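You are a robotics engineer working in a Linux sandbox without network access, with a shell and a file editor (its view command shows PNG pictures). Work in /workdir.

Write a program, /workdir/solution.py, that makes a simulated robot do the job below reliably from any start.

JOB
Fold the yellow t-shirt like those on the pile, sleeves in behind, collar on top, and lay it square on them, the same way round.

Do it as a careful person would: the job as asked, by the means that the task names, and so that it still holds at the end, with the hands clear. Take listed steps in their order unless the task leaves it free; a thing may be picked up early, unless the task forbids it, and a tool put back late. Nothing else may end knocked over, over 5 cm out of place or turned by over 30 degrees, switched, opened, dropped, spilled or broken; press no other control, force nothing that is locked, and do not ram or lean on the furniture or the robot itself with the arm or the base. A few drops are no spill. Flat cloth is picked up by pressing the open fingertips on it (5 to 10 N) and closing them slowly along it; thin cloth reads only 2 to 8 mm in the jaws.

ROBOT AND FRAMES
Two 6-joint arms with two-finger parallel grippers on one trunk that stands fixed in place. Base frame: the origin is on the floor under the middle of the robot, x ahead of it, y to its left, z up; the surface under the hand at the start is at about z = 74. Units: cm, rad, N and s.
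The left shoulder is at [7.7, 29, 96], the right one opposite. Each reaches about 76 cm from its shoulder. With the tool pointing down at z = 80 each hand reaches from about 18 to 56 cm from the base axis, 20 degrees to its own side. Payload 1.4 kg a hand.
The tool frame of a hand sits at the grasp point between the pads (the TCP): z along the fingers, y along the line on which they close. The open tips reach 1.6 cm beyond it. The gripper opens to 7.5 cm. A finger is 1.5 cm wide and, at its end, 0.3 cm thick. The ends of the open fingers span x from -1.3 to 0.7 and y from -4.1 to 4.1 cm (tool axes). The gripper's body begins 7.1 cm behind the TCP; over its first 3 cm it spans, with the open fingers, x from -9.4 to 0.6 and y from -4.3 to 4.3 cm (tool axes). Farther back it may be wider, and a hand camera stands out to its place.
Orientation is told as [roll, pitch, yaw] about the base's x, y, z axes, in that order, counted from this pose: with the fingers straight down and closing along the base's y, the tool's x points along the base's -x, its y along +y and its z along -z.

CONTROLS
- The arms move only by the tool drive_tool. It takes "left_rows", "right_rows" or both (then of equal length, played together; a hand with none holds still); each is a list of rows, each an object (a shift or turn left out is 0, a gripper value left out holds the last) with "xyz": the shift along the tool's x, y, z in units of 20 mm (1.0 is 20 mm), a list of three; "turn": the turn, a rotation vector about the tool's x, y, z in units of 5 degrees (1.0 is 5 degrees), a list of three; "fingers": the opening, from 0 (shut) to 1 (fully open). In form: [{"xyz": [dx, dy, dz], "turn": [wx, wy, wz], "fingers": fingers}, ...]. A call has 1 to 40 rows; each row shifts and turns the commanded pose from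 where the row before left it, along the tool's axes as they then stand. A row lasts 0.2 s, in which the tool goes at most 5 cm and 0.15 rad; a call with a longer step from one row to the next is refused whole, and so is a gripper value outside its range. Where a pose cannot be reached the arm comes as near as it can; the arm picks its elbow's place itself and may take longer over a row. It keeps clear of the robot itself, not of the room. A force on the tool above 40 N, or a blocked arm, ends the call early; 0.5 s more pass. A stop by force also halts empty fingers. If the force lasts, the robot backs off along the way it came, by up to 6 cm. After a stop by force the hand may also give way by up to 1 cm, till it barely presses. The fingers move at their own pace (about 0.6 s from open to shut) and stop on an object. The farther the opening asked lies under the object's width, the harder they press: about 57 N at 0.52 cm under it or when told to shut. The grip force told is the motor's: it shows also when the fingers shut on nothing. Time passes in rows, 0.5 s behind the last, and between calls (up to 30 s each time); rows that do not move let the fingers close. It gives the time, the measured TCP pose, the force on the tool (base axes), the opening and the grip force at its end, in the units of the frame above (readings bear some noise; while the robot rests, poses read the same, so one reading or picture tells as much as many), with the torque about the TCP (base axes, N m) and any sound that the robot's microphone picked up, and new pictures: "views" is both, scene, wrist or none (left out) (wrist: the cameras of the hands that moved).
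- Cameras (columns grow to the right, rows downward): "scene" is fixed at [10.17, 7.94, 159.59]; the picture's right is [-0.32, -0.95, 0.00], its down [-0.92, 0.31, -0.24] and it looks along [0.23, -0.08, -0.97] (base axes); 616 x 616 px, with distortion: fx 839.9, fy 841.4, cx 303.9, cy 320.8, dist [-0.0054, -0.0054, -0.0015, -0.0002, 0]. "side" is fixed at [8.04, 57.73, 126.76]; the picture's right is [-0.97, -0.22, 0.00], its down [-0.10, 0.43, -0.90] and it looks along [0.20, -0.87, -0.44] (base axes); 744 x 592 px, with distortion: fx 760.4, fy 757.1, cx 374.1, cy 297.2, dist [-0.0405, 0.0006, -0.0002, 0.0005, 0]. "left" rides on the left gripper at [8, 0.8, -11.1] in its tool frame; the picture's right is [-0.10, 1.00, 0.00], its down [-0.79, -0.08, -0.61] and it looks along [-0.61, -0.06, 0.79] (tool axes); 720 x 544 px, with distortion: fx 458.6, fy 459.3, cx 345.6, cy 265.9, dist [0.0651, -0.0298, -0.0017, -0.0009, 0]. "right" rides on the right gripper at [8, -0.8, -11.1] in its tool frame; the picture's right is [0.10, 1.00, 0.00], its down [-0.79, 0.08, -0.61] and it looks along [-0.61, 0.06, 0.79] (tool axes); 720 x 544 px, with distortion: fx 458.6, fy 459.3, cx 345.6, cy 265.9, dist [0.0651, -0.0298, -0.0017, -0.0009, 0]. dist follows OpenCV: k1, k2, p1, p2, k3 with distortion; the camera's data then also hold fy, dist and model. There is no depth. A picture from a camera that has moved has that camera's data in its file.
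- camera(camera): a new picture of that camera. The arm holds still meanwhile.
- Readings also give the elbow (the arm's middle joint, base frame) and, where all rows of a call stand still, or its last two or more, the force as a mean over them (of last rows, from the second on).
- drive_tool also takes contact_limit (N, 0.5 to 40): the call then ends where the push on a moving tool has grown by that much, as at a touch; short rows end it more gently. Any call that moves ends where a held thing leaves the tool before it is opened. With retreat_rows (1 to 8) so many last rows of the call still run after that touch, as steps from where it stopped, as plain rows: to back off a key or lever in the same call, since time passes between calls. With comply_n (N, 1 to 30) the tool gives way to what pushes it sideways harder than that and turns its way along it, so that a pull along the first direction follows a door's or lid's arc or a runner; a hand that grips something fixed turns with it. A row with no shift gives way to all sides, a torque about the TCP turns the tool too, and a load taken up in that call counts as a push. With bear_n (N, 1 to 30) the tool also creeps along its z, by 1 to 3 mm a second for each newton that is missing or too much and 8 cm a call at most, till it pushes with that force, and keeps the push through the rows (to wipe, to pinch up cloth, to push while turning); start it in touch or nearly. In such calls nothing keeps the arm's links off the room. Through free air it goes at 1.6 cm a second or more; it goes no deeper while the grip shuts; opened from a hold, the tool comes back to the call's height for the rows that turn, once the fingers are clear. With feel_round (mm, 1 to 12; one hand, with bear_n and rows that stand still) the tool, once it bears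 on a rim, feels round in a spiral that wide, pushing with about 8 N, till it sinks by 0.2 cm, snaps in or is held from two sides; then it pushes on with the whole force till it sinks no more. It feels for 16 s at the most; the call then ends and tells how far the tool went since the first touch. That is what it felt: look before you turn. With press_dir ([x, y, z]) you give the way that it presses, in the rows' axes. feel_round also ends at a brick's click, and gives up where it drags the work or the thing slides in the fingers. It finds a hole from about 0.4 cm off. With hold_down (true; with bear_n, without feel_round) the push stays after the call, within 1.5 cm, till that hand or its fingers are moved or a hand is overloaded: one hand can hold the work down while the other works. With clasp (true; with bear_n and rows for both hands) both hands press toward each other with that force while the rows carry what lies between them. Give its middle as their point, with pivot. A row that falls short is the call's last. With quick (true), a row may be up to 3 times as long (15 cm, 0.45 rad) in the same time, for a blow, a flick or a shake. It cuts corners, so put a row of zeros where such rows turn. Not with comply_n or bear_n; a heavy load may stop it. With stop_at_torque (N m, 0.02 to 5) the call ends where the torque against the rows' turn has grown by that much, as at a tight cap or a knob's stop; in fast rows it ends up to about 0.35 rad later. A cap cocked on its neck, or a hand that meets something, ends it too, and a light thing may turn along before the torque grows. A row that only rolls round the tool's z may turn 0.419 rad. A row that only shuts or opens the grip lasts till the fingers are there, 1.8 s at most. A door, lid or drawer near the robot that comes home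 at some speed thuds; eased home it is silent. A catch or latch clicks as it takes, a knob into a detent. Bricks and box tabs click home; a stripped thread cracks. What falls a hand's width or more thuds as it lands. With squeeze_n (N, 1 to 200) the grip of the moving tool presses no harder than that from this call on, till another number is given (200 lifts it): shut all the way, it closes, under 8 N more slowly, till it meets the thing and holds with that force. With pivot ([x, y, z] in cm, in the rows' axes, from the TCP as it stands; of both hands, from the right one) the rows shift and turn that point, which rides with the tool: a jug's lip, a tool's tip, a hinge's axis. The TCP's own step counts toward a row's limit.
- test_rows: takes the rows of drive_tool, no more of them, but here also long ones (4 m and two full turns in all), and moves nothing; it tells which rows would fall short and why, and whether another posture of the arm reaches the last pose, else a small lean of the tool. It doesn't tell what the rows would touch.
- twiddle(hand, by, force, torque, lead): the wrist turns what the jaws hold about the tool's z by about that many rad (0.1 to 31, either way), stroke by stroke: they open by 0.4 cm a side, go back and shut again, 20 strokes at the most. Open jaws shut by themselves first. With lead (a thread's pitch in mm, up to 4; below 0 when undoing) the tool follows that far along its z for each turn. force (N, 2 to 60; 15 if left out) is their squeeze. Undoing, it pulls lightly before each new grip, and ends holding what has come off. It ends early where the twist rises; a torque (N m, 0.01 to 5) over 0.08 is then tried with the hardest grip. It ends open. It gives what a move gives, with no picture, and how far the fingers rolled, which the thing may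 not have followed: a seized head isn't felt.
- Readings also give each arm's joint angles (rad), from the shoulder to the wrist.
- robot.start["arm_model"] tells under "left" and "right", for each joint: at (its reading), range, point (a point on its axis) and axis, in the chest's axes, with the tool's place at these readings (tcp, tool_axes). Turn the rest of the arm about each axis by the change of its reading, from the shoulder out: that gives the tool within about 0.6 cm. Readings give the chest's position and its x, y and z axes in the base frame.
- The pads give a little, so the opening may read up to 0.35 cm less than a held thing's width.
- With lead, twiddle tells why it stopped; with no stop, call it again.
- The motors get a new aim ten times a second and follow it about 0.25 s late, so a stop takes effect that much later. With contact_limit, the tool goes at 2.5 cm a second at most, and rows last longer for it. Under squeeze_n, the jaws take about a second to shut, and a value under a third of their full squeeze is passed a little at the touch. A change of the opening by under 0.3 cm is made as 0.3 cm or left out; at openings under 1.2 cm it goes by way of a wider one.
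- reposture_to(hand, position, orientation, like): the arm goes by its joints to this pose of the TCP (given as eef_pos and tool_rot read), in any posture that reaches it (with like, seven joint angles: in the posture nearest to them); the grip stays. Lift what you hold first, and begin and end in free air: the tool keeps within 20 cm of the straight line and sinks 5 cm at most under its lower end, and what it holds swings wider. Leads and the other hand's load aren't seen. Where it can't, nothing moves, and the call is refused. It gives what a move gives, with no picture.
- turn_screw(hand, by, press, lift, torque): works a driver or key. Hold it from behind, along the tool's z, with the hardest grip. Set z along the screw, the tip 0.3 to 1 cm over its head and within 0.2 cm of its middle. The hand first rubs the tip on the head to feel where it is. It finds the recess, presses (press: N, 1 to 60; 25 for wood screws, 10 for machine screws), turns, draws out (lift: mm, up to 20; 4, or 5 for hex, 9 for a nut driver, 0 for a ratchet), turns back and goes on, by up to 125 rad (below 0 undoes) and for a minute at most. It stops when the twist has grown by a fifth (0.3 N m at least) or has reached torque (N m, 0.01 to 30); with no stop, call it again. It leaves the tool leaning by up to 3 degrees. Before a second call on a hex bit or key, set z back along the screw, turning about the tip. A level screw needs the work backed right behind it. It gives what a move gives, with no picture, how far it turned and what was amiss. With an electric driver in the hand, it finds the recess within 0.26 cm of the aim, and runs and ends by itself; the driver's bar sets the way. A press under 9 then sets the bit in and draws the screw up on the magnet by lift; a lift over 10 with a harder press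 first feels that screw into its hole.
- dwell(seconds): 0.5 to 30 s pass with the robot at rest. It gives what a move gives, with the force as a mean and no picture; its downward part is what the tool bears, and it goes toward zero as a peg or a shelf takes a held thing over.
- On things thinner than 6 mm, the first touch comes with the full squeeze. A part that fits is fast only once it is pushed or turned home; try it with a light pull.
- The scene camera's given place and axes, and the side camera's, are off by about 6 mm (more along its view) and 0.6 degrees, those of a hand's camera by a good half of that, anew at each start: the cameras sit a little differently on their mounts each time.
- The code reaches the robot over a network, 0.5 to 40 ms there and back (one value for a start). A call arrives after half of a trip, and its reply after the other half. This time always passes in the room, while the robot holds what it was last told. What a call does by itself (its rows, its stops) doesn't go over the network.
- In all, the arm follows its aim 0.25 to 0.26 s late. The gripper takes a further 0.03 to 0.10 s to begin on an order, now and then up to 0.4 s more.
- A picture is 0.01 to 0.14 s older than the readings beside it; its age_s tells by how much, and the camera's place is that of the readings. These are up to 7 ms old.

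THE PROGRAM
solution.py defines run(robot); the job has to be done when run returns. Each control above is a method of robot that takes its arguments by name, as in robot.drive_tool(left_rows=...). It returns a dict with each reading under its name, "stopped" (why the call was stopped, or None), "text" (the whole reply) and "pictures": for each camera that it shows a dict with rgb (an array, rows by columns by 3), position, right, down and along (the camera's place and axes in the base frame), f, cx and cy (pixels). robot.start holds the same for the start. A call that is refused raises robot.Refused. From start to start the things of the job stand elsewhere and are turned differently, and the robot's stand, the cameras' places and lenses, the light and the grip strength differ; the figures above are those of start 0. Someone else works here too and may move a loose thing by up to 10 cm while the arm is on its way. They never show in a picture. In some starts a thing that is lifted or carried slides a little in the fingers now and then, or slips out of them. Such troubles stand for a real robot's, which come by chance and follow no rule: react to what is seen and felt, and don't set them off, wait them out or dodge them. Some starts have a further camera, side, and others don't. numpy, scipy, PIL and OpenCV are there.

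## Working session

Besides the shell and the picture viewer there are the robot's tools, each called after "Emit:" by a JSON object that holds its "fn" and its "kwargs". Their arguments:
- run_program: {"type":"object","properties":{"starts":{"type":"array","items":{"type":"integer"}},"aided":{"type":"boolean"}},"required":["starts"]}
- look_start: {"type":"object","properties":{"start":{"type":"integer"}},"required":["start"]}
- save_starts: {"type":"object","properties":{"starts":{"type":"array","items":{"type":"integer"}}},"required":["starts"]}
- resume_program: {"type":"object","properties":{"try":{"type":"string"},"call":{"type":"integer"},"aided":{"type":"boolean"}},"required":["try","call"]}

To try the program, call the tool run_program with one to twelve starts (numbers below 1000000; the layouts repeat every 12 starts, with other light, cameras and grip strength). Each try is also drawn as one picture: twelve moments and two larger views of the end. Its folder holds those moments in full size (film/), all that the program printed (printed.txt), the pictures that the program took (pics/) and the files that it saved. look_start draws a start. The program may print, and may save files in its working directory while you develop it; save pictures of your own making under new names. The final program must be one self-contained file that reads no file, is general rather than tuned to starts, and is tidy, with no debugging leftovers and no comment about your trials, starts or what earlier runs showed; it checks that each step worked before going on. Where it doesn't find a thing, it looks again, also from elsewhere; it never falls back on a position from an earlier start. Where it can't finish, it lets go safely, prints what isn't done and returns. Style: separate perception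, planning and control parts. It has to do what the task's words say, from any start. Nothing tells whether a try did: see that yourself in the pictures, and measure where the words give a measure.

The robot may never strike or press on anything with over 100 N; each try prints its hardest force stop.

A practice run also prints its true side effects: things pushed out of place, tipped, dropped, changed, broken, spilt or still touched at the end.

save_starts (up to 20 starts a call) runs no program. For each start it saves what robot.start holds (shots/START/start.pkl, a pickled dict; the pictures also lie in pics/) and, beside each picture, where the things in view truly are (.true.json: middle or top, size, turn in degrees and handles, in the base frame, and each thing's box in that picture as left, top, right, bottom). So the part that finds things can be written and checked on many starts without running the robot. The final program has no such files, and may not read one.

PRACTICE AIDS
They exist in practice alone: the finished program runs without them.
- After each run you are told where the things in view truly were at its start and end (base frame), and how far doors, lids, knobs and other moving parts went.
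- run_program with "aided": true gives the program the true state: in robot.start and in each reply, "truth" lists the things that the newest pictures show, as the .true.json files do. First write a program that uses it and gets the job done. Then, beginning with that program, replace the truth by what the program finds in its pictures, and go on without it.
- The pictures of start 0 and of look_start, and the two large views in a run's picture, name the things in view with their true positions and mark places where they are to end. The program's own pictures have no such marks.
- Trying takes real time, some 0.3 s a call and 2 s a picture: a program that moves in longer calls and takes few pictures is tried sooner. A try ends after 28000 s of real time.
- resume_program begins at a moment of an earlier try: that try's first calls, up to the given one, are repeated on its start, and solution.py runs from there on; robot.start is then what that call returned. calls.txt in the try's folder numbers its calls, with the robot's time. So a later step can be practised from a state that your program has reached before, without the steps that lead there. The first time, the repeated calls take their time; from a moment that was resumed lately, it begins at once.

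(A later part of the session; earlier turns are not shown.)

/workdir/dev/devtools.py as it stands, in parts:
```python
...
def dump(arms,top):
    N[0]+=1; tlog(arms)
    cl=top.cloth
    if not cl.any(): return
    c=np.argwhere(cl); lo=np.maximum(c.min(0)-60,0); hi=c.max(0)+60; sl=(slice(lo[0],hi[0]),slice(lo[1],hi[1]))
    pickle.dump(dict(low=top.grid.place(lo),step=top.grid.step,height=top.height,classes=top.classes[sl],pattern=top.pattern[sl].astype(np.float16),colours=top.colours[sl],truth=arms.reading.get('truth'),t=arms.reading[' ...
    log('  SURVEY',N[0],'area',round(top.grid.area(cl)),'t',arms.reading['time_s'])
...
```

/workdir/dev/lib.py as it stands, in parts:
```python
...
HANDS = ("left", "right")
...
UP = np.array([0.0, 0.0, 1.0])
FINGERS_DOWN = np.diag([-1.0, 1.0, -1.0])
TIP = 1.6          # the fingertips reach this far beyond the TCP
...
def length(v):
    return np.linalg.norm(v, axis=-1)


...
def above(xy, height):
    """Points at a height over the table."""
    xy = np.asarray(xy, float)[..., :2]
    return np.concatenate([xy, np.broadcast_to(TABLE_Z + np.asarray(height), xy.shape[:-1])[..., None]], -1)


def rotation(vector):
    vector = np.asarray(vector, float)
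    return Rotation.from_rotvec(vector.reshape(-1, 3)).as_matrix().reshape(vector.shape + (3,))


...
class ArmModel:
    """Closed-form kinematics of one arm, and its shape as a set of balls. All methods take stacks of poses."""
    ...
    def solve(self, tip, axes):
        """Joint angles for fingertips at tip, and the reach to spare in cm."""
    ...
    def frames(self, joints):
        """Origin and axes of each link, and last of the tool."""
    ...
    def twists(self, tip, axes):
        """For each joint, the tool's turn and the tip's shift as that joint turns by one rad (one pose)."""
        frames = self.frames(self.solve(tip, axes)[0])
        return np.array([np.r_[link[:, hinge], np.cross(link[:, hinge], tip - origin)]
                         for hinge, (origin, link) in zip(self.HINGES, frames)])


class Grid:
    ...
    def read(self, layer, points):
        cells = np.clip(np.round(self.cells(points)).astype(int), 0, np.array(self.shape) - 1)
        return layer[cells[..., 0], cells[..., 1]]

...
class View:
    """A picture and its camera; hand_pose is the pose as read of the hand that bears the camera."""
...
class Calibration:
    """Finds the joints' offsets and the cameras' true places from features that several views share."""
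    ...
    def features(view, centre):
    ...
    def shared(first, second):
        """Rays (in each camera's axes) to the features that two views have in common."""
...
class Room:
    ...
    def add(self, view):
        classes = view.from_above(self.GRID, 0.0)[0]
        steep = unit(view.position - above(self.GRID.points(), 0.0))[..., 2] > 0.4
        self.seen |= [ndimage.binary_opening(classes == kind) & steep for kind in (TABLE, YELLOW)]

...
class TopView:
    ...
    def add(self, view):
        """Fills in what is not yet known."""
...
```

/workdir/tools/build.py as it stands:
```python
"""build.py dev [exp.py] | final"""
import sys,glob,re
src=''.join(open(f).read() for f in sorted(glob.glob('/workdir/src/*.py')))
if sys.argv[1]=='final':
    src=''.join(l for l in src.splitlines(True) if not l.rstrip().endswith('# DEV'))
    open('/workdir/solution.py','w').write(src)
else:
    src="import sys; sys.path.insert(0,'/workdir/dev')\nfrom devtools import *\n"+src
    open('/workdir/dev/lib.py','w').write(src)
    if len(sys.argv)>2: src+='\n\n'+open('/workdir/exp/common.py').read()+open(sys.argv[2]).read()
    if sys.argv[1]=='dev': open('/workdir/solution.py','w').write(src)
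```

View /workdir/v/b.jpg

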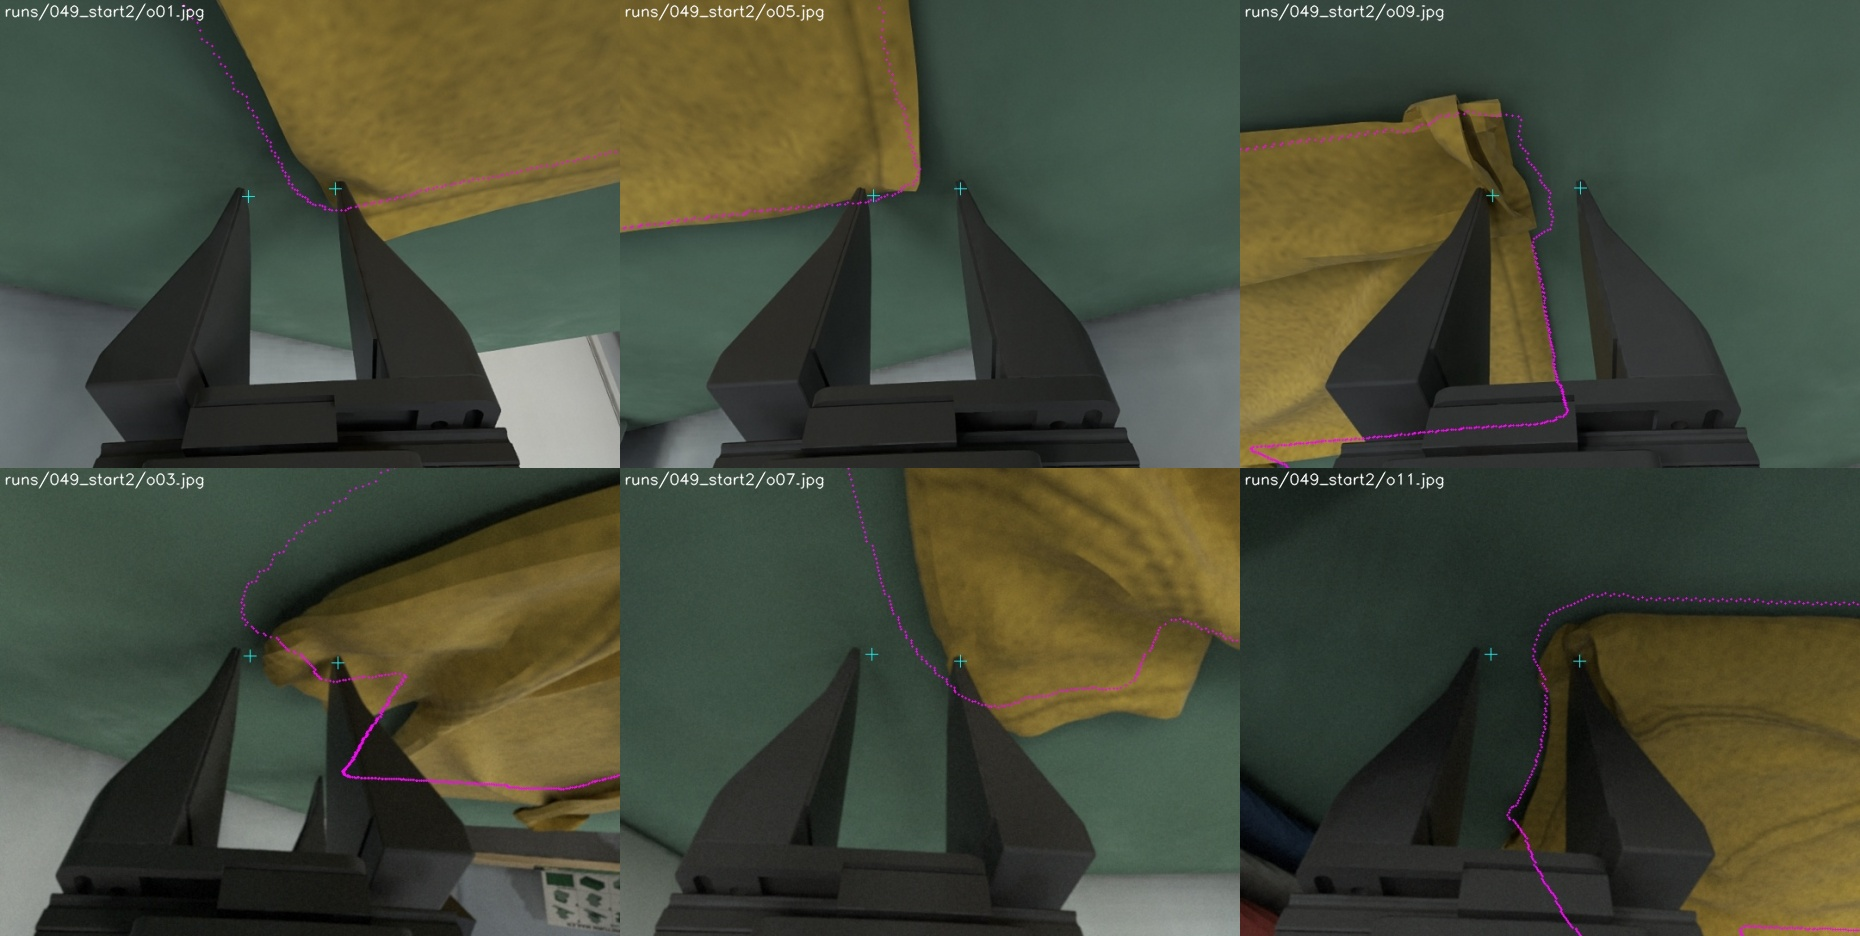

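```bash
cd /workdir; cat > dev/shifts.py <<'E'
import glob,json,re,numpy as np,sys
np.set_printoptions(precision=1,suppress=True,linewidth=200)
num=lambda s:np.array([float(x) for x in re.findall(r'-?\d+\.?\d*',s)])
for d in sorted(glob.glob('/workdir/runs/*')):
    if int(d.split('/')[-1][:3])<int(sys.argv[1]): continue
    try: C={e['t']:e for e in map(json.loads,open(d+'/cmd.jsonl'))}; L=open(d+'/log.txt').read().split('\n')
    except Exception: continue
    for l in L:
        if l.startswith('t='): last=l
        m=re.match(r'  close (\w+) (\[.*\]) ([\d.]+)',l)
        if m and float(m[3])>0.45:
            h=m[1]; t=float(last.split()[0][2:]); cal=num(re.search(h[0]+r':(\[.*?\])',last)[1]); e=C[t]; rd=np.array(e['p'][h]); ax=np.array(e['sent'][h][1]); s=num(m[2])
            print(d[-10:],h[0],cal,'lean',np.degrees(np.arcsin(ax[:2,2])).round(),'yaw',round(np.degrees(np.arctan2(-ax[1,0],-ax[0,0]))),'cal-read',cal-rd,'shift',s,'true-read',(cal-rd)[:2]+s)
E
python3 dev/shifts.py 19 | sort -k2,2 -s | awk '!s[$2$3$4$5]++' | cut -c1-170
```

```text
019_start0 l [26.7  6.  80.9] lean [ 3. -3.] yaw 46 cal-read [-1.   1.8 -0.9] shift [0.3 0. ] true-read [-0.7  1.8]
019_start0 l [48.6 23.1 78.5] lean [ 4. -1.] yaw -45 cal-read [-1.1  1.5 -1. ] shift [ 0.3 -0.6] true-read [-0.8  0.9]
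019_start0 l [50.7 28.3 78.8] lean [ 4. -0.] yaw -28 cal-read [-1.3  1.5 -1. ] shift [ 0.3 -0.4] true-read [-1.   1.1]
019_start1 l [47.2 24.4 78.5] lean [-3.  1.] yaw -46 cal-read [ 1.1  0.  -0.1] shift [-0.4  1.1] true-read [0.7 1.1]
019_start1 l [53.  27.1 78.6] lean [-2.  1.] yaw -42 cal-read [ 1.1  0.2 -0. ] shift [-0.9  0.6] true-read [0.2 0.8]
019_start1 l [25.8 37.2 79.4] lean [-13.  -6.] yaw 31 cal-read [ 0.8  0.4 -0.4] shift [0.1 0.3] true-read [0.9 0.7]
019_start1 l [46.  24.3 78.8] lean [-2.  1.] yaw -57 cal-read [ 1.1 -0.1 -0.1] shift [-0.1  0.4] true-read [1.  0.3]
019_start2 l [26.2  6.8 80.5] lean [ 1. -4.] yaw -102 cal-read [0.3 1.9 0.4] shift [-0.1  0.1] true-read [0.2 2. ]
019_start2 l [25.9 34.9 79. ] lean [-6. -6.] yaw 29 cal-read [-1.2  0.6  0.7] shift [0.8 0.4] true-read [-0.4  1. ]
019_start2 l [47.8 27.5 79. ] lean [ 4. -2.] yaw -47 cal-read [-1.3  2.   0.3] shift [ 0.8 -0.4] true-read [-0.5  1.6]
019_start3 l [39.1 11.9 80.4] lean [ 3. -2.] yaw 2 cal-read [-0.3  1.8 -0.4] shift [ 0.3 -0.1] true-read [0.  1.7]
019_start3 l [46.4 19.3 78.7] lean [ 3. -1.] yaw -34 cal-read [-0.6  1.9 -0.5] shift [ 0.1 -0.6] true-read [-0.5  1.3]
019_start3 l [52.8 20.1 78.8] lean [ 3. -1.] yaw -41 cal-read [-0.7  2.2 -0.7] shift [ 0.4 -0.8] true-read [-0.3  1.4]
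019_start3 l [50.3 25.2 78.7] lean [ 3. -1.] yaw -16 cal-read [-0.9  1.9 -0.6] shift [ 0.4 -0.8] true-read [-0.5  1.1]
019_start3 l [52.9 25.2 78.7] lean [ 3. -1.] yaw -45 cal-read [-0.9  2.  -0.7] shift [ 0.8 -0.8] true-read [-0.1  1.2]
019_start3 l [27.2 35.8 78.8] lean [-3.  0.] yaw 6 cal-read [-1.2  0.8 -0.1] shift [ 0.4 -0.1] true-read [-0.8  0.7]
019_start3 l [37.1 23.2 78.4] lean [ 26. -16.] yaw -31 cal-read [-0.5  1.4 -0.8] shift [ 0.  -0.3] true-read [-0.5  1.1]
019_start4 l [41.2 -5.9 80.9] lean [4. 1.] yaw 3 cal-read [-0.1 -1.9  0.2] shift [-0.3  0.4] true-read [-0.4 -1.5]
019_start4 l [43.5 24.8 79. ] lean [-15.  12.] yaw -50 cal-read [ 0.6 -1.3 -0.2] shift [-0.6  2.1] true-read [0.  0.8]
019_start4 l [47.7 26.5 78.9] lean [-3. -1.] yaw -36 cal-read [ 0.8 -1.3  0.1] shift [-0.6  1.8] true-read [0.2 0.5]
019_start4 l [52.9 29.1 79. ] lean [-3. -1.] yaw -52 cal-read [ 0.9 -1.4  0.2] shift [-0.6  1.8] true-read [0.3 0.4]
019_start4 l [45.2  5.  78.6] lean [ -4. -24.] yaw -92 cal-read [-0.  -1.5  0.2] shift [0.  0.8] true-read [-0.  -0.7]
019_start4 l [53.1 23.7 79.4] lean [-2. -1.] yaw 82 cal-read [ 1.  -1.3  0.1] shift [-0.1  0.3] true-read [ 0.9 -1. ]
019_start5 l [33.4 -0.7 80.3] lean [ 2. -2.] yaw 4 cal-read [-0.   1.6  0.1] shift [-0.1 -0.1] true-read [-0.1  1.5]
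019_start5 l [49.2 21.1 79. ] lean [ 3. -0.] yaw -50 cal-read [-0.6  1.5  0.1] shift [ 0.4 -0.3] true-read [-0.2  1.2]
019_start5 l [25.9 38.2 79.1] lean [-10.   1.] yaw 4 cal-read [-1.1  0.4  0.4] shift [0.6 0.4] true-read [-0.5  0.8]
019_start5 l [42.7 27.8 79. ] lean [ 3. -0.] yaw -33 cal-read [-0.8  1.2  0.2] shift [0.4 0.3] true-read [-0.4  1.5]
019_start6 l [42.2  9.9 80.8] lean [3. 0.] yaw -2 cal-read [-0.8  0.3 -0.2] shift [0. 0.] true-read [-0.8  0.3]
019_start7 l [23.3  4.3 80.2] lean [-12.  -7.] yaw 15 cal-read [-0.1  1.5 -0.2] shift [-0.1 -0.1] true-read [-0.2  1.4]
019_start7 l [46.9 22.8 78.8] lean [ 2. -4.] yaw -39 cal-read [-0.7  1.4  0.3] shift [-0.1 -0.3] true-read [-0.8  1.1]
019_start7 l [51.8 26.2 79. ] lean [ 2. -4.] yaw -24 cal-read [-1.   1.3  0.2] shift [0.  0.8] true-read [-1.   2.1]
019_start7 l [26.1 38.1 79.1] lean [-14.  -0.] yaw -7 cal-read [-1.1  0.9  0.6] shift [ 0.  -0.1] true-read [-1.1  0.8]
019_start7 l [46.1 27.3 78.3] lean [ 2. -4.] yaw -43 cal-read [-0.9  1.3  0.3] shift [-0.3  0. ] true-read [-1.2  1.3]
019_start8 l [30.2 15.7 80.3] lean [ 5. -1.] yaw 31 cal-read [-1.1  1.2 -0.3] shift [ 0.3 -0.1] true-read [-0.8  1.1]
019_start8 l [48.4 22.5 78.9] lean [ 5. -0.] yaw -49 cal-read [-1.2  1.5 -0.7] shift [ 0.3 -0.8] true-read [-0.9  0.7]
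019_start8 l [52.2 27.7 78.8] lean [5. 0.] yaw -42 cal-read [-1.5  1.4 -0.8] shift [ 0.3 -1.2] true-read [-1.2  0.2]
019_start8 l [49.5 32.3 78.8] lean [5. 1.] yaw -6 cal-read [-1.7  1.1 -0.7] shift [ 0.4 -0.9] true-read [-1.3  0.2]
019_start8 l [46.7  9.4 78.5] lean [  2. -18.] yaw 82 cal-read [-1.1  1.4 -0.9] shift [ 0.1 -0.1] true-read [-1.   1.3]
019_start8 l [54.  26.3 79.6] lean [5. 0.] yaw -74 cal-read [-1.4  1.5 -1. ] shift [ 0.1 -0.8] true-read [-1.3  0.7]
019_start9 l [47.3 16.4 80.6] lean [ 1. -0.] yaw 7 cal-read [0.4 1.3 0.1] shift [ 0.3 -0.3] true-read [0.7 1. ]
019_start9 l [54.1 24.9 78.9] lean [ 1. -0.] yaw -51 cal-read [-0.2  1.7  0.1] shift [ 0.8 -0.1] true-read [0.6 1.6]
019_start9 l [58.5 28.8 78.8] lean [10. -8.] yaw -47 cal-read [-0.3  1.7  0. ] shift [1.3 0.4] true-read [1.  2.1]
021_start2 l [46.3 31.2 78.4] lean [ 4. -2.] yaw -42 cal-read [-1.4  1.8  0.4] shift [ 0.9 -0.4] true-read [-0.5  1.4]
021_start2 l [48.5 27.8 78.7] lean [ 4. -2.] yaw -57 cal-read [-1.2  2.   0.3] shift [ 0.9 -0.4] true-read [-0.3  1.6]
022_start2 l [46.3 31.1 78.4] lean [ 4. -2.] yaw -42 cal-read [-1.4  1.7  0.4] shift [ 0.9 -0.4] true-read [-0.5  1.3]
022_start2 l [54.9 29.7 78.9] lean [ 4. -2.] yaw -54 cal-read [-1.6  2.2  0.3] shift [ 0.8 -0.4] true-read [-0.8  1.8]
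023_start2 l [46.4 31.1 78.4] lean [ 4. -2.] yaw -42 cal-read [-1.4  1.7  0.3] shift [ 0.9 -0.4] true-read [-0.5  1.3]
024_start2 l [49.  31.3 78.9] lean [ 4. -2.] yaw -43 cal-read [-1.4  1.8  0.4] shift [ 0.9 -0.4] true-read [-0.5  1.4]
025_start2 l [41.9 30.7 78.4] lean [ 4. -1.] yaw -3 cal-read [-1.3  1.5  0.4] shift [ 0.6 -0.3] true-read [-0.7  1.2]
026_start2 l [44.2 30.7 78.4] lean [ 4. -1.] yaw -3 cal-read [-1.3  1.6  0.4] shift [ 0.8 -0.4] true-read [-0.5  1.2]
026_start2 l [48.1 27.8 79.1] lean [ 4. -2.] yaw -57 cal-read [-1.3  2.   0.3] shift [ 0.8 -0.1] true-read [-0.5  1.9]
027_start2 l [44.2 31.7 78.4] lean [ 4. -1.] yaw -1 cal-read [-1.4  1.5  0.4] shift [ 0.8 -0.4] true-read [-0.6  1.1]
029_start2 l [42.4 31.7 78.3] lean [33. -1.] yaw -1 cal-read [-1.   1.4 -0.5] shift [-0.3 -0.4] true-read [-1.3  1. ]
030_start2 l [43.6 31.7 78.5] lean [ 4. -1.] yaw -1 cal-read [-1.3  1.5  0.4] shift [ 0.8 -0.4] true-read [-0.5  1.1]
030_start2 l [46.8 29.9 78.7] lean [ 4. -2.] yaw -54 cal-read [-1.3  1.8  0.4] shift [ 0.9 -0.1] true-read [-0.4  1.7]
031_start2 l [43.4 31.7 78.5] lean [ 4. -1.] yaw -1 cal-read [-1.3  1.5  0.4] shift [ 0.6 -0.4] true-read [-0.7  1.1]
031_start2 l [28.6 30.7 78.7] lean [-2. -1.] yaw -2 cal-read [-1.1  1.   0.5] shift [0.6 0.1] true-read [-0.5  1.1]
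032_start2 l [44.8 31.7 78.4] lean [ 4. -1.] yaw -1 cal-read [-1.4  1.6  0.3] shift [ 0.8 -0.4] true-read [-0.6  1.2]
032_start2 l [32.2 31.5 78.8] lean [ 4. -1.] yaw -1 cal-read [-1.2  1.2  0.4] shift [0.4 0.3] true-read [-0.8  1.5]
034_start2 l [32.3 31.6 78.7] lean [16. -1.] yaw -1 cal-read [-1.1  1.2  0.1] shift [0.3 0.3] true-read [-0.8  1.5]
035_start2 l [44.9 11.5 78.8] lean [ 3. -3.] yaw -89 cal-read [-0.4  2.3  0.3] shift [0.4 0.6] true-read [0.  2.9]
037_start2 l [32.3 31.5 78.9] lean [ 4. -1.] yaw -1 cal-read [-1.2  1.1  0.5] shift [0.4 0.3] true-read [-0.8  1.4]
037_start2 l [47.8 14.6 79. ] lean [ 5. -8.] yaw -74 cal-read [-0.6  2.3  0.2] shift [0.1 0.6] true-read [-0.5  2.9]
040_start2 l [43.  31.7 78.4] lean [ 4. -1.] yaw -1 cal-read [-1.3  1.4  0.3] shift [ 0.6 -0.4] true-read [-0.7  1. ]
040_start2 l [59.4 20.1 78.5] lean [25.  9.] yaw 27 cal-read [-0.8  2.4 -0.2] shift [ 0.  -1.6] true-read [-0.8  0.8]
043_start2 l [46.8 30.9 78.6] lean [ 4. -1.] yaw -23 cal-read [-1.4  1.7  0.4] shift [ 0.6 -0.6] true-read [-0.8  1.1]
044_start2 l [22.9  3.3 78.8] lean [-17. -26.] yaw 46 cal-read [ 0.5  1.1 -0.1] shift [-0.6  0.4] true-read [-0.1  1.5]
046_start2 l [60.1 19.9 78.9] lean [23. 19.] yaw 47 cal-read [-0.8  2.5 -0.1] shift [ 0.4 -1.8] true-read [-0.4  0.7]
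047_start2 l [60.5 23.6 78.9] lean [ 18. -11.] yaw -35 cal-read [-1.2  2.3 -0.3] shift [ 0.3 -0.4] true-read [-0.9  1.9]
048_start2 l [59.8 20.2 78.9] lean [19. 15.] yaw 47 cal-read [-0.8  2.5 -0.1] shift [ 0.4 -1.6] true-read [-0.4  0.9]
049_start2 l [59.7 20.2 78.9] lean [19. 15.] yaw 47 cal-read [-0.9  2.5 -0.1] shift [ 0.4 -1.6] true-read [-0.5  0.9]
049_start2 l [60.3 23.3 78.9] lean [ 19. -11.] yaw -35 cal-read [-1.2  2.4 -0.2] shift [ 0.3 -0.4] true-read [-0.9  2. ]
049_start2 l [44.1 32.3 78.6] lean [ 4. -1.] yaw -35 cal-read [-1.4  1.6  0.3] shift [ 0.8 -0.3] true-read [-0.6  1.3]
019_start0 r [29.  -5.4 79.2] lean [-0.  1.] yaw -43 cal-read [-0.7  0.1 -0.3] shift [0.  0.6] true-read [-0.7  0.7]
019_start1 r [25.9 -3.7 78.4] lean [-12.   3.] yaw -27 cal-read [ 0.6  0.7 -0.2] shift [-0.1 -0.3] true-read [0.5 0.4]
019_start1 r [46.7 21.3 79.2] lean [12. 37.] yaw 70 cal-read [0.6 0.7 0.4] shift [ 0.  -1.1] true-read [ 0.6 -0.4]
019_start1 r [46.  -1.7 79.5] lean [3. 3.] yaw 44 cal-read [ 0.8  0.7 -0.2] shift [ 0.  -0.3] true-read [0.8 0.4]
019_start2 r [27.2 -4.2 79. ] lean [-9.  1.] yaw -17 cal-read [-0.   1.9  0. ] shift [-0.8  0.1] true-read [-0.8  2. ]
019_start2 r [56.1  2.2 78. ] lean [11. 26.] yaw 64 cal-read [-0.5  3.2  1. ] shift [ 1.1 -1.5] true-read [0.6 1.7]
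019_start3 r [25.3 -4.5 79. ] lean [-7.  3.] yaw -46 cal-read [0.  1.4 0.1] shift [-0.4  0.4] true-read [-0.4  1.8]
019_start3 r [49.2 18.2 78.8] lean [ 1. 47.] yaw 87 cal-read [-1.2  2.6  1.3] shift [0.3 0.3] true-read [-0.9  2.9]
019_start4 r [26.5 -3.9 79. ] lean [-4.  6.] yaw -39 cal-read [ 0.  -1.3 -0.2] shift [-0.1 -0.4] true-read [-0.1 -1.7]
019_start4 r [21.8 -8.4 79. ] lean [-20.  13.] yaw -27 cal-read [-0.1 -1.1 -0. ] shift [-0.1 -0.4] true-read [-0.2 -1.5]
019_start4 r [44.2 -2.8 78.9] lean [1. 3.] yaw 44 cal-read [-0.  -1.8 -0.1] shift [0. 0.] true-read [-0.  -1.8]
019_start5 r [27.4 -4.5 78.9] lean [-6.  0.] yaw -31 cal-read [-0.2  0.9 -0.1] shift [-0.3  0. ] true-read [-0.5  0.9]
019_start5 r [53.9  1.5 78.2] lean [10. 19.] yaw 61 cal-read [ 0.2  1.3 -0. ] shift [ 0.  -0.8] true-read [0.2 0.5]
019_start7 r [27.5 -5.7 79.1] lean [-4.  2.] yaw -25 cal-read [-1.  -0.1 -0. ] shift [0. 0.] true-read [-1.  -0.1]
019_start8 r [26.9 -4.1 79.1] lean [-0.  0.] yaw -48 cal-read [-0.6  0.3 -0.2] shift [0.  0.1] true-read [-0.6  0.4]
019_start8 r [22.9 -6.1 78.8] lean [-18.   2.] yaw -5 cal-read [-0.7  0.3 -0.2] shift [0.  0.1] true-read [-0.7  0.4]
019_start8 r [46.   0.8 78.7] lean [7. 8.] yaw 48 cal-read [-0.7  1.  -0.1] shift [-0.3 -0.4] true-read [-1.   0.6]
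019_start9 r [33.  -3.1 79.3] lean [-3. -3.] yaw -24 cal-read [ 1.1  1.8 -0.1] shift [-0.1  0. ] true-read [1.  1.8]
021_start2 r [54.5  1.5 78.6] lean [ 8. 21.] yaw 65 cal-read [-0.5  3.   1. ] shift [ 1.5 -0.6] true-read [1.  2.4]
025_start2 r [44.9 -2.4 78.5] lean [-4. -0.] yaw 7 cal-read [0.  2.8 0.4] shift [-1.1 -1.2] true-read [-1.1  1.6]
026_start2 r [46.9 -0.6 78.6] lean [2. 0.] yaw 7 cal-read [-0.1  2.9  0.6] shift [-1.1 -1.1] true-read [-1.2  1.8]
027_start2 r [47.4 -1.5 78.6] lean [2. 0.] yaw 6 cal-read [0.  2.9 0.6] shift [-1.1 -1.2] true-read [-1.1  1.7]
028_start2 r [47.1 -1.7 78.5] lean [8. 0.] yaw 6 cal-read [-0.   2.9  0.6] shift [-0.9 -1.3] true-read [-0.9  1.6]
029_start2 r [45.2 -2.9 78.1] lean [24.  0.] yaw 8 cal-read [-0.   2.9  1. ] shift [-1.3 -1.1] true-read [-1.3  1.8]
030_start2 r [46.4 -2.2 78.6] lean [8. 0.] yaw 6 cal-read [0.  2.8 0.6] shift [-0.6 -1.2] true-read [-0.6  1.6]
031_start2 r [28.4 -5.4 78.8] lean [-10.  -0.] yaw 0 cal-read [0.1 2.  0.1] shift [-0.8  0. ] true-read [-0.7  2. ]
032_start2 r [47.5 -1.5 78.5] lean [8. 0.] yaw 6 cal-read [-0.   2.9  0.6] shift [-0.8 -1.3] true-read [-0.8  1.6]
032_start2 r [31.5 -4.8 78.8] lean [-4. -1.] yaw 6 cal-read [0.  2.2 0.2] shift [-0.8 -0.3] true-read [-0.8  1.9]
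033_start2 r [31.5 -5.4 78.8] lean [-4. -1.] yaw 5 cal-read [0.  2.1 0.2] shift [-0.9 -0.3] true-read [-0.9  1.8]
034_start2 r [31.3 -5.3 78.6] lean [ 8. -1.] yaw 6 cal-read [0.  2.2 0.4] shift [-0.8 -0.4] true-read [-0.8  1.8]
035_start2 r [29.1 12.9 78.6] lean [-0. 11.] yaw 84 cal-read [-1.5  2.3  0.7] shift [ 0.  -0.6] true-read [-1.5  1.7]
037_start2 r [31.5 -5.3 78.9] lean [-4. -1.] yaw 5 cal-read [-0.   2.1  0.2] shift [-0.8 -0.3] true-read [-0.8  1.8]
037_start2 r [33.4  5.8 78.9] lean [  8. -16.] yaw 136 cal-read [-1.1  2.2  0.6] shift [-0.1 -0.3] true-read [-1.2  1.9]
038_start2 r [42.3 -7.  78.9] lean [-13.  29.] yaw -67 cal-read [0.3 2.  0.1] shift [-0.1 -1.2] true-read [0.2 0.8]
040_start2 r [46.1 -2.2 78.5] lean [2. 0.] yaw 6 cal-read [-0.   2.8  0.5] shift [-0.9 -1.1] true-read [-0.9  1.7]
043_start2 r [31.8 -2.  79. ] lean [ 2. -3.] yaw -21 cal-read [0.  2.2 0.4] shift [-0.9  0. ] true-read [-0.9  2.2]
047_start2 r [50.3 -7.  78.7] lean [ 8. -3.] yaw -12 cal-read [0.4 2.9 0.7] shift [-1.2 -1.5] true-read [-0.8  1.4]
049_start2 r [26.2 -1.6 78.8] lean [-9.  3.] yaw -29 cal-read [-0.1  1.9  0.1] shift [-0.6  0.3] true-read [-0.7  2.2]
```

```bash
cd /workdir; ls dev tools; ls runs/019_start2/pics | head -40 | tr '\n' ' '; cat runs/019_start2/pics/$(ls runs/019_start2/pics | grep left.json | sed -n 2p) | tr -d ' \n' | cut -c1-700; echo; head -c 700 runs/019_start2/pics/$(ls runs/019_start2/pics | grep left.true | sed -n 2p) | tr -d ' \n'; echo; grep -h "used" runs/019_start*/log.txt | sed 's/.*\] {/{/; s/array//g' | cut -c1-260
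```

```text
dev:
__pycache__
ba.py
ba2.py
ba3.py
cam.py
chk.py
col.npz
ctl.py
dbg1.py
devtools.py
fake.py
fit_test.py
fitcol.py
fitcol2.py
fitcol3.py
kin.py
lib.py
match.py
reach.py
shifts.py
site.py
site2.py
t.py

tools:
build.py
last.sh
pick.py
pics.sh
sheet.py
show.sh
tops.py
000_left.json 000_left.png 000_right.json 000_right.png 000_scene.json 000_scene.png 000_side.json 000_side.png 002_scene.json 002_scene.png 005_left.json 005_left.png 009_left.json 009_left.png 012_left.json 012_left.png 016_left.json 016_left.png 019_left.json 019_left.png 024_right.json 024_right.png 028_right.json 028_right.png 031_right.json 031_right.png 035_right.json 035_right.png 038_right.json 038_right.png 044_right.json 044_right.png 049_left.json 049_left.png 051_scene.json 051_scene.png 055_left.json 055_left.png 065_scene.json 065_scene.png {"position":[31.69,13.52,115.83],"right":[0.799,-0.548,0.2477],"down":[-0.5972,-0.6747,0.4336],"along":[-0.0706,-0.4944,-0.8664],"f":458.6,"cx":345.6,"cy":265.9,"fy":459.3,"dist":[0.0651,-0.0298,-0.0017,-0.0009,0],"model":"radial","age_s":0.021}


{'left': ([ 1.3,  1.1,  0.6,  2.1,  0.3,  5.3, -0.1, -0.1,  0. , -0.1,  0.1,  0.1]), 'right': ([ 1.5,  0. ,  0.5,  0.1,  1.2,  0.4,  0.1,  0. ,  0. ,  0.1, -0.1,  0. ]), 'scene': ([-0.2,  0. ,  0.4,  0.1, -0.1,  0.3])}
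{'left': ([ 0.5, -0.4,  0.4, -2.5,  0.7,  1.9,  0.1,  0. , -0. ,  0.1,  0.1, -0.1]), 'right': ([-0.1,  0.2, -0. , -2.3, -0.5, -0.7,  0.2,  0.1,  0.1, -0.3, -0.1,  0. ]), 'scene': ([-0.2, -0.3, -0. ,  0.4, -0.1, -0. ])}
{'left': ([ 1.9,  0.6, -1.5,  4.7, -1.3, -1.8, -0. ,  0.2, -0.1, -0.1,  0.2, -0.1]), 'right': ([ 3.1, -1.1,  0.3, -2.6,  1.5,  4.9, -0.1, -0.1, -0. ,  0.1,  0.2, -0.1]), 'scene': ([-0. , -0.2,  0.5,  0.2,  0.2, -0.3])}
{'left': ([ 2. ,  1.6, -1.1,  3. , -0. ,  2.3,  0.1,  0. , -0.1, -0.3,  0.3, -0. ]), 'right': ([ 2.7, -1.5,  1.1, -3. ,  1.3,  3.1, -0. , -0. ,  0. ,  0.1, -0. , -0. ]), 'scene': ([ 0.4,  0. ,  0.6, -0. ,  0.3, -0. ])}
{'left': ([-1.9, -0.6,  0.5, -2.4, -0.9, -3. ,  0.1, -0.2, -0.1,  0.1,  0.1, -0. ]), 'right': ([-0.9,  0.9, -1.2,  3.1,  1.3, -2.6,  0.2,  0.1,  0. , -0.3, -0.1, -0. ]), 'scene': ([ 0. ,  0.2, -0.8, -0. , -0.1, -0. ])}
{'left': ([ 1.4,  0.3, -0.6,  2.9,  0.4,  3.2, -0.1, -0.1, -0. , -0.5,  0.1, -0.1]), 'right': ([ 0.7, -0.2,  0.7, -2.3, -1.5, -1.1,  0. , -0.1, -0.2, -0.2,  0.3,  0.1]), 'scene': ([-0.3, -0.1,  0.4, -0. , -0.1,  0.1])}
{'left': ([ 0.6,  0.5, -0.1,  1.9,  1.2, -2.7,  0.1, -0.2, -0.2, -0.2,  0.3,  0.1]), 'right': ([-0.5,  0.6, -0.2,  2.9, -0. , -3.7, -0. ,  0. , -0.2, -0.1,  0.2, -0. ]), 'scene': ([ 0.4,  0.4, -0.2, -0.4,  0.2, -0.1])}
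{'left': ([ 0.1,  0.3, -0.7,  3.1, -3.3,  0.9, -0.1,  0. , -0. ,  0.2,  0.1, -0.2]), 'right': ([ 0.6,  0. ,  0.4,  0.4, -1. , -3.9, -0. , -0. , -0.1, -0.1,  0.1,  0.1]), 'scene': ([-0. ,  0.3,  0.2, -0.1,  0.1, -0.2])}
{'left': ([ 1.7,  1.6, -1.1,  4.1,  1.3,  2.5, -0. ,  0.1,  0.1, -0.4, -0.2,  0.1]), 'right': ([ 1.4, -0.4,  1.1, -1. ,  0.4,  1.2, -0. , -0. , -0.1, -0. ,  0.2,  0. ]), 'scene': ([ 0.4,  0.4,  0.6, -0.4,  0.4,  0.2])}
{'left': ([ 2.1,  0.8, -1.7,  1.9, -0.2, -3.4, -0. ,  0.2, -0. , -0.1, -0.1,  0. ]), 'right': ([ 0.9, -0.5,  0.3, -4.3, -0.3,  1.8,  0. , -0.2,  0. , -0.2, -0. , -0.1]), 'scene': ([ 0.2,  0.2,  0.6, -0.2,  0.3, -0. ])}head: error reading 'runs/019_start2/pics/': Is a directory
```

```bash
cd /workdir; python3 tools/build.py lib; cat > dev/cal2.py <<'E'
import sys;sys.path.insert(0,'/workdir/dev')
from lib import *
import re
from PIL import Image
def load(n):
    f=f'/tmp/cal_{n}.pkl'
    if os.path.exists(f): return pickle.load(open(f,'rb'))
    S=pickle.load(open(f'/workdir/shots/{n}/start.pkl','rb')); d=f'/workdir/runs/019_start{n}'; mount={}
    for h in HANDS:
        ax=Rotation.from_euler('xyz',S[h+'_tool_rot']).as_matrix()@FINGERS_DOWN; tip=np.array(S[h+'_eef_pos'])+TIP*ax[:,2]; v=View(h,S['pictures'][h]); mount[h]=(ax.T@(v.given[0]-tip),v.given[1]@ax)
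    views=[]
    for f_ in sorted(glob.glob(d+'/pics/*.png')):
        k,name=os.path.basename(f_)[:-4].split('_')
        if k=='000': continue
        if name=='scene' and views: break
        p=json.load(open(f_[:-4]+'.json')); p['rgb']=np.array(Image.open(f_).convert('RGB')); v=View(name,p)
        if name in HANDS:
            ax=Rotation.from_matrix(v.given[1].T@mount[name][1]).as_matrix(); v.hand_pose=(v.given[0]-ax@mount[name][0],ax)
        views.append(v)
    views=views[:-2]
    t=json.load(open(f'/workdir/shots/{n}/pics/000_scene.true.json')); t=t if isinstance(t,list) else t['things']; c=np.array([x for x in t if 'yellow' in x['name']][0]['centre'][:2])
    F=[Calibration.features(v,c) for v in views]
    links=[(i,j,Calibration.shared(F[i],F[j])) for i in range(len(views)) for j in range(i) if F[i] and F[j]]; links=[l for l in links if l[2]]
    for v in views: v.rgb=v.classes=None
    pickle.dump((S['arm_model'],S['chest position'],views,links,c),open(f,'wb')); return load(n)
def fit(n,model):
    am,chest,views,links,c=load(n); M={h:ArmModel({'arm_model':am,'chest position':chest},h) for h in HANDS}
    owners=[np.concatenate([np.full(len(l[2][0]),l[k]) for l in links]) for k in (0,1)]
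    rays=[np.concatenate([l[2][k]@views[l[k]].given[1] for l in links]) for k in (0,1)]
    def eff(h,tip,axes,at):
        own,play=model(M[h],tip,axes); own=np.vstack([own,np.kron(np.eye(2),axes.T)*np.array([.006]*3+[.22]*3)[:,None]]) if at is not None else own
        if at is not None:
            own[:-6,3:]+=np.cross(own[:-6,:3],at-tip); play=play.copy(); play[:,3:]+=np.cross(play[:,:3],at-tip)
        return own,play
    own,play=eff(views[1].name,*views[1].hand_pose,views[1].given[0]); k,q=len(own),len(play); N=2*k+6+q*len(views); E=np.zeros((len(views),N,6))
    for i,v in enumerate(views):
        if v.hand_pose is None: E[i,2*k:2*k+6]=np.diag(Calibration.FIXED_SPREAD); continue
        own,play=eff(v.name,*v.hand_pose,v.given[0]); o=k*(v.name=='right'); E[i,o:o+k]=own; E[i,2*k+6+q*i:2*k+6+q*i+q]=play
    places=np.array([v.given[0] for v in views])
    def raw(tw):
        turns,moved=rotation(tw[:,:3]),places+tw[:,3:]
        a,b=(np.einsum('nij,nj->ni',turns[owners[k]],rays[k]) for k in (0,1)); base=moved[owners[1]]-moved[owners[0]]; nn=np.cross(base,a),np.cross(base,b)
        return 500*(nn[0]*b).sum(-1)/np.hypot(length(nn[0]),length(nn[1]))
    x=np.zeros(N)
    for w in (20,20,5,3,3,1.5,.8,.8,.8,.8,.8):
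        tw=x@E; r=raw(tw); J=np.zeros((len(r),len(views),6))
        for i in range(len(views)):
            for d in range(6): t=tw.copy(); t[i,d]+=1e-5; J[:,i,d]=(raw(t)-r)/1e-5
        J=np.einsum('rvd,vnd->rn',J,E); W=1/(1+(r/w)**2); Hs=J.T@(W[:,None]*J)+np.eye(N); x=x-np.linalg.solve(Hs,J.T@(W*r)+x)
    r=raw(x@E); cost=(0.64*np.log1p((r/.8)**2)).sum()
    pred=lambda h,tip,axes:x[k*(h=='right'):][:k-6]@eff(h,tip,axes,None)[0]
    return dict(ev=cost+x@x+np.linalg.slogdet(Hs)[1],prior=x@x,data=cost,x=x,k=k,pred=pred,scene=x[2*k:2*k+6]*Calibration.FIXED_SPREAD,cam=places[0])
def about(tw,axes,back):
    t=tw.copy(); t[:,3:]=np.cross(t[:,:3],back*axes[:,2]); return t
SP=Calibration.HAND_SPREAD[:6,None]; PL=Calibration.PLAY[:,None]
def m0(a,tip,axes): tw=a.twists(tip,axes); return tw*SP,tw*PL
def mk(back,js=0.006,tr=0.3,tool=0,pl=1,pr=0):
    def m(a,tip,axes):
        tw=a.twists(tip,axes); R=about(tw,axes,back); T=np.c_[np.zeros((3,3)),np.eye(3)]; TT=about(np.c_[axes.T,0*axes],axes,back)
        return np.vstack([R[[0,3,4,5]]*np.array([[.015],[.05],[.03],[.05]]),tw[:5]*js,T*tr,TT[:2]*tool]),np.vstack([tw*PL*pl,R[3:]*pr])
    return m
MODELS={'m0':m0,'b1.6':mk(1.6),'b6':mk(6),'b12':mk(12),'b1.6js':mk(1.6,js=.012),'b1.6tr':mk(1.6,tr=.6),'tool':mk(1.6,tool=.02),'pl.5':mk(1.6,pl=.5),'pr':mk(1.6,pl=.3,pr=.012)}
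if __name__=='__main__':
    tot={}
    for n in range(10):
        r={k:fit(n,m) for k,m in MODELS.items()}; print(n,' '.join(f"{k}:{v['ev']-r['m0']['ev']:.0f}({v['prior']:.0f})" for k,v in r.items()),flush=True)
        for k,v in r.items(): tot[k]=tot.get(k,0)+v['ev']-r['m0']['ev']
    print({k:round(v) for k,v in tot.items()})
E
time python3 dev/cal2.py
```

```text
0 m0:0(18) b1.6:10(31) b6:8(29) b12:7(28) b1.6js:6(25) b1.6tr:9(27) tool:16(31) pl.5:-8(41) pr:10(44)
1 m0:0(10) b1.6:5(19) b6:2(17) b12:-0(14) b1.6js:5(15) b1.6tr:7(17) tool:10(18) pl.5:-14(30) pr:3(30)
2 m0:0(33) b1.6:4(40) b6:3(40) b12:4(41) b1.6js:-0(34) b1.6tr:1(35) tool:10(40) pl.5:-4(57) pr:18(58)
3 m0:0(30) b1.6:-17(27) b6:-15(28) b12:-9(32) b1.6js:-15(25) b1.6tr:-16(25) tool:-11(27) pl.5:-37(34) pr:-21(35)
4 m0:0(21) b1.6:-15(18) b6:-15(18) b12:-13(20) b1.6js:-13(17) b1.6tr:-13(17) tool:-9(18) pl.5:-37(28) pr:-24(27)
5 m0:0(21) b1.6:-2(24) b6:-3(23) b12:-4(23) b1.6js:-1(22) b1.6tr:-1(23) tool:4(25) pl.5:-25(32) pr:-10(33)
6 m0:0(17) b1.6:0(23) b6:-2(21) b12:-4(19) b1.6js:-1(18) b1.6tr:-0(19) tool:6(22) pl.5:-19(33) pr:0(36)
7 m0:0(15) b1.6:11(31) b6:6(27) b12:1(22) b1.6js:7(24) b1.6tr:10(27) tool:17(30) pl.5:-2(41) pr:13(41)
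8 m0:0(26) b1.6:-11(23) b6:-11(22) b12:-10(23) b1.6js:-10(20) b1.6tr:-10(20) tool:-6(23) pl.5:-28(35) pr:-8(39)
9 m0:0(19) b1.6:-9(21) b6:-9(20) b12:-8(21) b1.6js:-7(18) b1.6tr:-7(20) tool:-2(21) pl.5:-34(27) pr:-21(27)
{'m0': 0, 'b1.6': -23, 'b6': -36, 'b12': -36, 'b1.6js': -29, 'b1.6tr': -19, 'tool': 36, 'pl.5': -208, 'pr': -41}
real	1m24.941s
user	2m13.506s
sys	0m0.380s
```

```bash
cd /workdir; cat > dev/cal3.py <<'E'
import sys;sys.path.insert(0,'/workdir/dev')
from cal2 import *
num=lambda s:np.array([float(x) for x in re.findall(r'-?\d+\.?\d*',s)])
def closes(n):
    out=[]; seen=set()
    for d in sorted(glob.glob(f'/workdir/runs/*_start{n}')):
        if int(d.split('/')[-1][:3])<19: continue
        try: C={e['t']:e for e in map(json.loads,open(d+'/cmd.jsonl'))}; L=open(d+'/log.txt').read().split('\n')
        except Exception: continue
        for l in L:
            if l.startswith('t='): last=l
            m=re.match(r'  close (\w+) (\[.*\]) ([\d.]+)',l)
            if m and float(m[3])>0.45:
                h=m[1]; e=C[float(last.split()[0][2:])]; cal=num(re.search(h[0]+r':(\[.*?\])',last)[1]); rd=np.array(e['p'][h]); ax=np.array(e['sent'][h][1])
                key=(h,*np.round(rd[:2]/6),*np.round(ax[:2,0]*2))
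                if key not in seen: seen.add(key); out.append((h,rd,ax,(cal-rd)[:2]+num(m[2])))
    return out
def foot(tw,cam,P):
    r=P-cam; d=tw[3:]+np.cross(tw[:3],r); return (d-r*d[2]/r[2])[:2]
def grav(k1,k2,**kw):
    base=mk(**kw)
    def m(a,tip,axes):
        own,play=base(a,tip,axes); tw=a.twists(tip,axes); fr=a.frames(a.solve(tip,axes)[0])
        com=tip-12*axes[:,2]-2*axes[:,0]; tq=np.array([np.cross(com-fr[j][0],-UP)@tw[j,:3] for j in range(6)])
        return np.vstack([own,tw[1:3]*tq[1:3,None]/40*k1,tw[3:5]*np.tanh(tq[3:5,None]/6)*k2]),play
    return m
MODELS={'m0':m0,'b1.6':mk(1.6,pl=.4),'b6':mk(6,pl=.4),'b12':mk(12,pl=.4),'b6js3':mk(6,js=.003,pl=.4),'b6js12':mk(6,js=.012,pl=.4),'b6pl.2':mk(6,pl=.2),'g1':grav(.01,0,back=6,pl=.3),'g2':grav(0,.015,back=6,pl=.3),'g12':grav(.01,.015,back=6,pl=.3)}
if __name__=='__main__':
  res={k:[] for k in MODELS}; ev={k:0 for k in MODELS}; X={k:[] for k in MODELS}
  for n in range(10):
    cl=closes(n); old=pickle.load(open(f'/workdir/runs/019_start{n}/state.pkl','rb'))['errors']['scene']
    for k,m in MODELS.items():
        r=fit(n,m); ev[k]+=r['ev']; X[k]+=[r['x'][:r['k']-6],r['x'][r['k']:2*r['k']-6]]
        for h,rd,ax,tr in cl:
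            P=above(rd,0.6); t=r['pred'](h,rd,ax); below=np.array([0,0,-4.]); p=t[3:]+np.cross(t[:3],below*0)
            res[k].append(tr+foot(r['scene'],r['cam'],P)-foot(old,r['cam'],P)-p[:2])
  for k in MODELS: R=length(np.array(res[k])); print(k,round(ev[k]-ev['m0']),'rms',round(np.sqrt((R**2).mean()),2),'p90',round(np.percentile(R,90),2),len(R),'\n   mean',np.mean(X[k],0),'\n   sd  ',np.std(X[k],0))
E
time python3 dev/cal3.py
```

```text
m0 0 rms 0.87 p90 1.51 84 
   mean [ 0.8  0.2 -0.1  0.1  0.   0.1] 
   sd   [1.  0.7 0.7 0.8 0.7 1. ]
b1.6 -240 rms 0.81 p90 1.22 84 
   mean [ 0.1  0.1  0.1 -0.1  0.4  0.1  0.3  0.2 -0.3 -0.   0.1  0.1  0.   0. ] 
   sd   [0.4 0.9 0.6 0.9 0.7 0.4 0.9 1.  1.  1.  0.7 0.4 0.  0. ]
b6 -278 rms 0.75 p90 1.11 84 
   mean [ 0.   0.1  0.1 -0.1  0.5  0.1  0.3  0.2 -0.3 -0.   0.1  0.1  0.   0. ] 
   sd   [0.4 0.9 0.6 0.9 0.7 0.4 0.8 0.8 0.8 1.2 0.6 0.4 0.  0. ]
b12 -309 rms 0.68 p90 1.05 84 
   mean [ 0.   0.1  0.  -0.1  0.6  0.1  0.2  0.1 -0.2  0.   0.   0.1  0.   0. ] 
   sd   [0.3 1.  0.6 0.9 0.8 0.4 0.6 0.5 0.6 1.6 0.5 0.4 0.  0. ]
b6js3 -243 rms 0.8 p90 1.21 84 
   mean [ 0.1  0.1  0.  -0.1  0.3  0.1  0.2  0.1 -0.2 -0.   0.1  0.   0.   0. ] 
   sd   [0.4 1.  0.7 0.9 0.5 0.3 0.6 0.5 0.5 1.4 0.9 0.5 0.  0. ]
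b6js12 -323 rms 0.69 p90 0.99 84 
   mean [-0.   0.1  0.1 -0.1  0.6  0.1  0.2  0.2 -0.3 -0.   0.   0.1  0.   0. ] 
   sd   [0.3 0.8 0.4 0.9 0.8 0.4 0.7 1.  1.  1.  0.3 0.4 0.  0. ]
b6pl.2 -338 rms 0.73 p90 1.07 84 
   mean [-0.1  0.   0.1 -0.1  0.5  0.2  0.5  0.3 -0.3 -0.   0.1  0.1  0.   0. ] 
   sd   [0.6 0.8 0.6 0.9 0.8 0.5 1.2 1.2 1.  1.4 0.6 0.6 0.  0. ]
g1 -332 rms 0.73 p90 1.07 84 
   mean [-0.   0.1  0.1 -0.1  0.5  0.1  0.2  0.1 -0.3 -0.   0.   0.1  0.   0.   0.1  0.3  0.   0. ] 
   sd   [0.4 0.9 0.6 0.9 0.7 0.2 0.7 0.8 0.9 1.4 0.6 0.5 0.  0.  0.7 0.9 0.  0. ]
g2 -296 rms 0.77 p90 1.15 84 
   mean [-0.   0.1  0.1 -0.1  0.5  0.1  0.3  0.2 -0.3 -0.   0.1  0.1  0.   0.   0.   0.   0.2  0.2] 
   sd   [0.4 0.9 0.6 0.9 0.7 0.4 0.8 0.9 0.9 1.3 0.6 0.4 0.  0.  0.  0.  0.4 0.4]
g12 -309 rms 0.76 p90 1.11 84 
   mean [-0.   0.1  0.1 -0.1  0.5  0.1  0.2  0.2 -0.3 -0.   0.   0.1  0.   0.   0.1  0.2  0.1  0.2] 
   sd   [0.4 0.9 0.6 0.9 0.7 0.2 0.6 0.7 0.9 1.3 0.6 0.4 0.  0.  0.7 0.8 0.3 0.4]
real	0m55.035s
user	1m47.927s
sys	0m0.331s
```

```bash
cd /workdir; cat > dev/cal4.py <<'E'
import sys;sys.path.insert(0,'/workdir/dev')
import cal3
from cal3 import *
def home(a,z,x=31,y=13): return a.twists(np.array([x,y*np.sign(a.base[1]),z]),FINGERS_DOWN)
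def sub(z,sp,tr=0.2):
    def m(a,tip,axes):
        tw=a.twists(tip,axes); t=tw.copy(); t[:,3:]-=home(a,z)[:,3:]
        return np.vstack([t*np.array(sp)[:,None],np.c_[np.zeros((3,3)),np.eye(3)]*tr]),tw*PL*.3
    return m
def null(z,sp,s,x=31):
    def m(a,tip,axes):
        tw=a.twists(tip,axes); J=home(a,z,x)[:,3:]; C=np.linalg.inv(np.diag(1/np.array(sp)**2)+J@J.T/s**2); return np.linalg.cholesky(C).T@tw,tw*PL*.3
    return m
def tool(sp):
    def m(a,tip,axes):
        tw=a.twists(tip,axes); t=tw.copy(); t[3:,3:]-=home(a,95)[3:,3:]@FINGERS_DOWN@axes.T
        return t*np.array(sp)[:,None],tw*PL*.3
    return m
def plain(sp):
    def m(a,tip,axes): tw=a.twists(tip,axes); return tw*np.array(sp)[:,None],tw*PL*.3
    return m
A=[.012,.012,.02,.05,.025,.05]; B=[.02,.04,.05,.06,.03,.05]
MODELS={'m0':m0,'plain':plain(A),'b12js':mk(12,js=.012,pl=.3),'b16js':mk(16,js=.012,pl=.3),'b9js':mk(9,js=.012,pl=.3,tr=.4),'sub95':sub(95,A),'sub78':sub(78,A),'null95':null(95,B,.5),'null78':null(78,B,.5),'null78x':null(78,B,.8,42),'tool':tool(A)}
exec(open('/workdir/dev/cal3.py').read().split("if __name__=='__main__':")[1].replace('\n  ','\n'))
E
time python3 dev/cal4.py | grep rms
```

```text
m0 0 rms 0.87 p90 1.51 84 
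plain -388 rms 0.84 p90 1.35 84 
b12js -395 rms 0.66 p90 0.93 84 
b16js -397 rms 0.65 p90 0.94 84 
b9js -397 rms 0.64 p90 0.94 84 
sub95 -546 rms 0.59 p90 1.01 84 
sub78 -532 rms 0.59 p90 1.0 84 
null95 -362 rms 0.82 p90 1.41 84 
null78 -368 rms 0.82 p90 1.38 84 
null78x -394 rms 0.82 p90 1.43 84 
tool -118 rms 0.88 p90 1.37 84 
real	0m58.920s
user	1m55.750s
sys	0m0.154s
```

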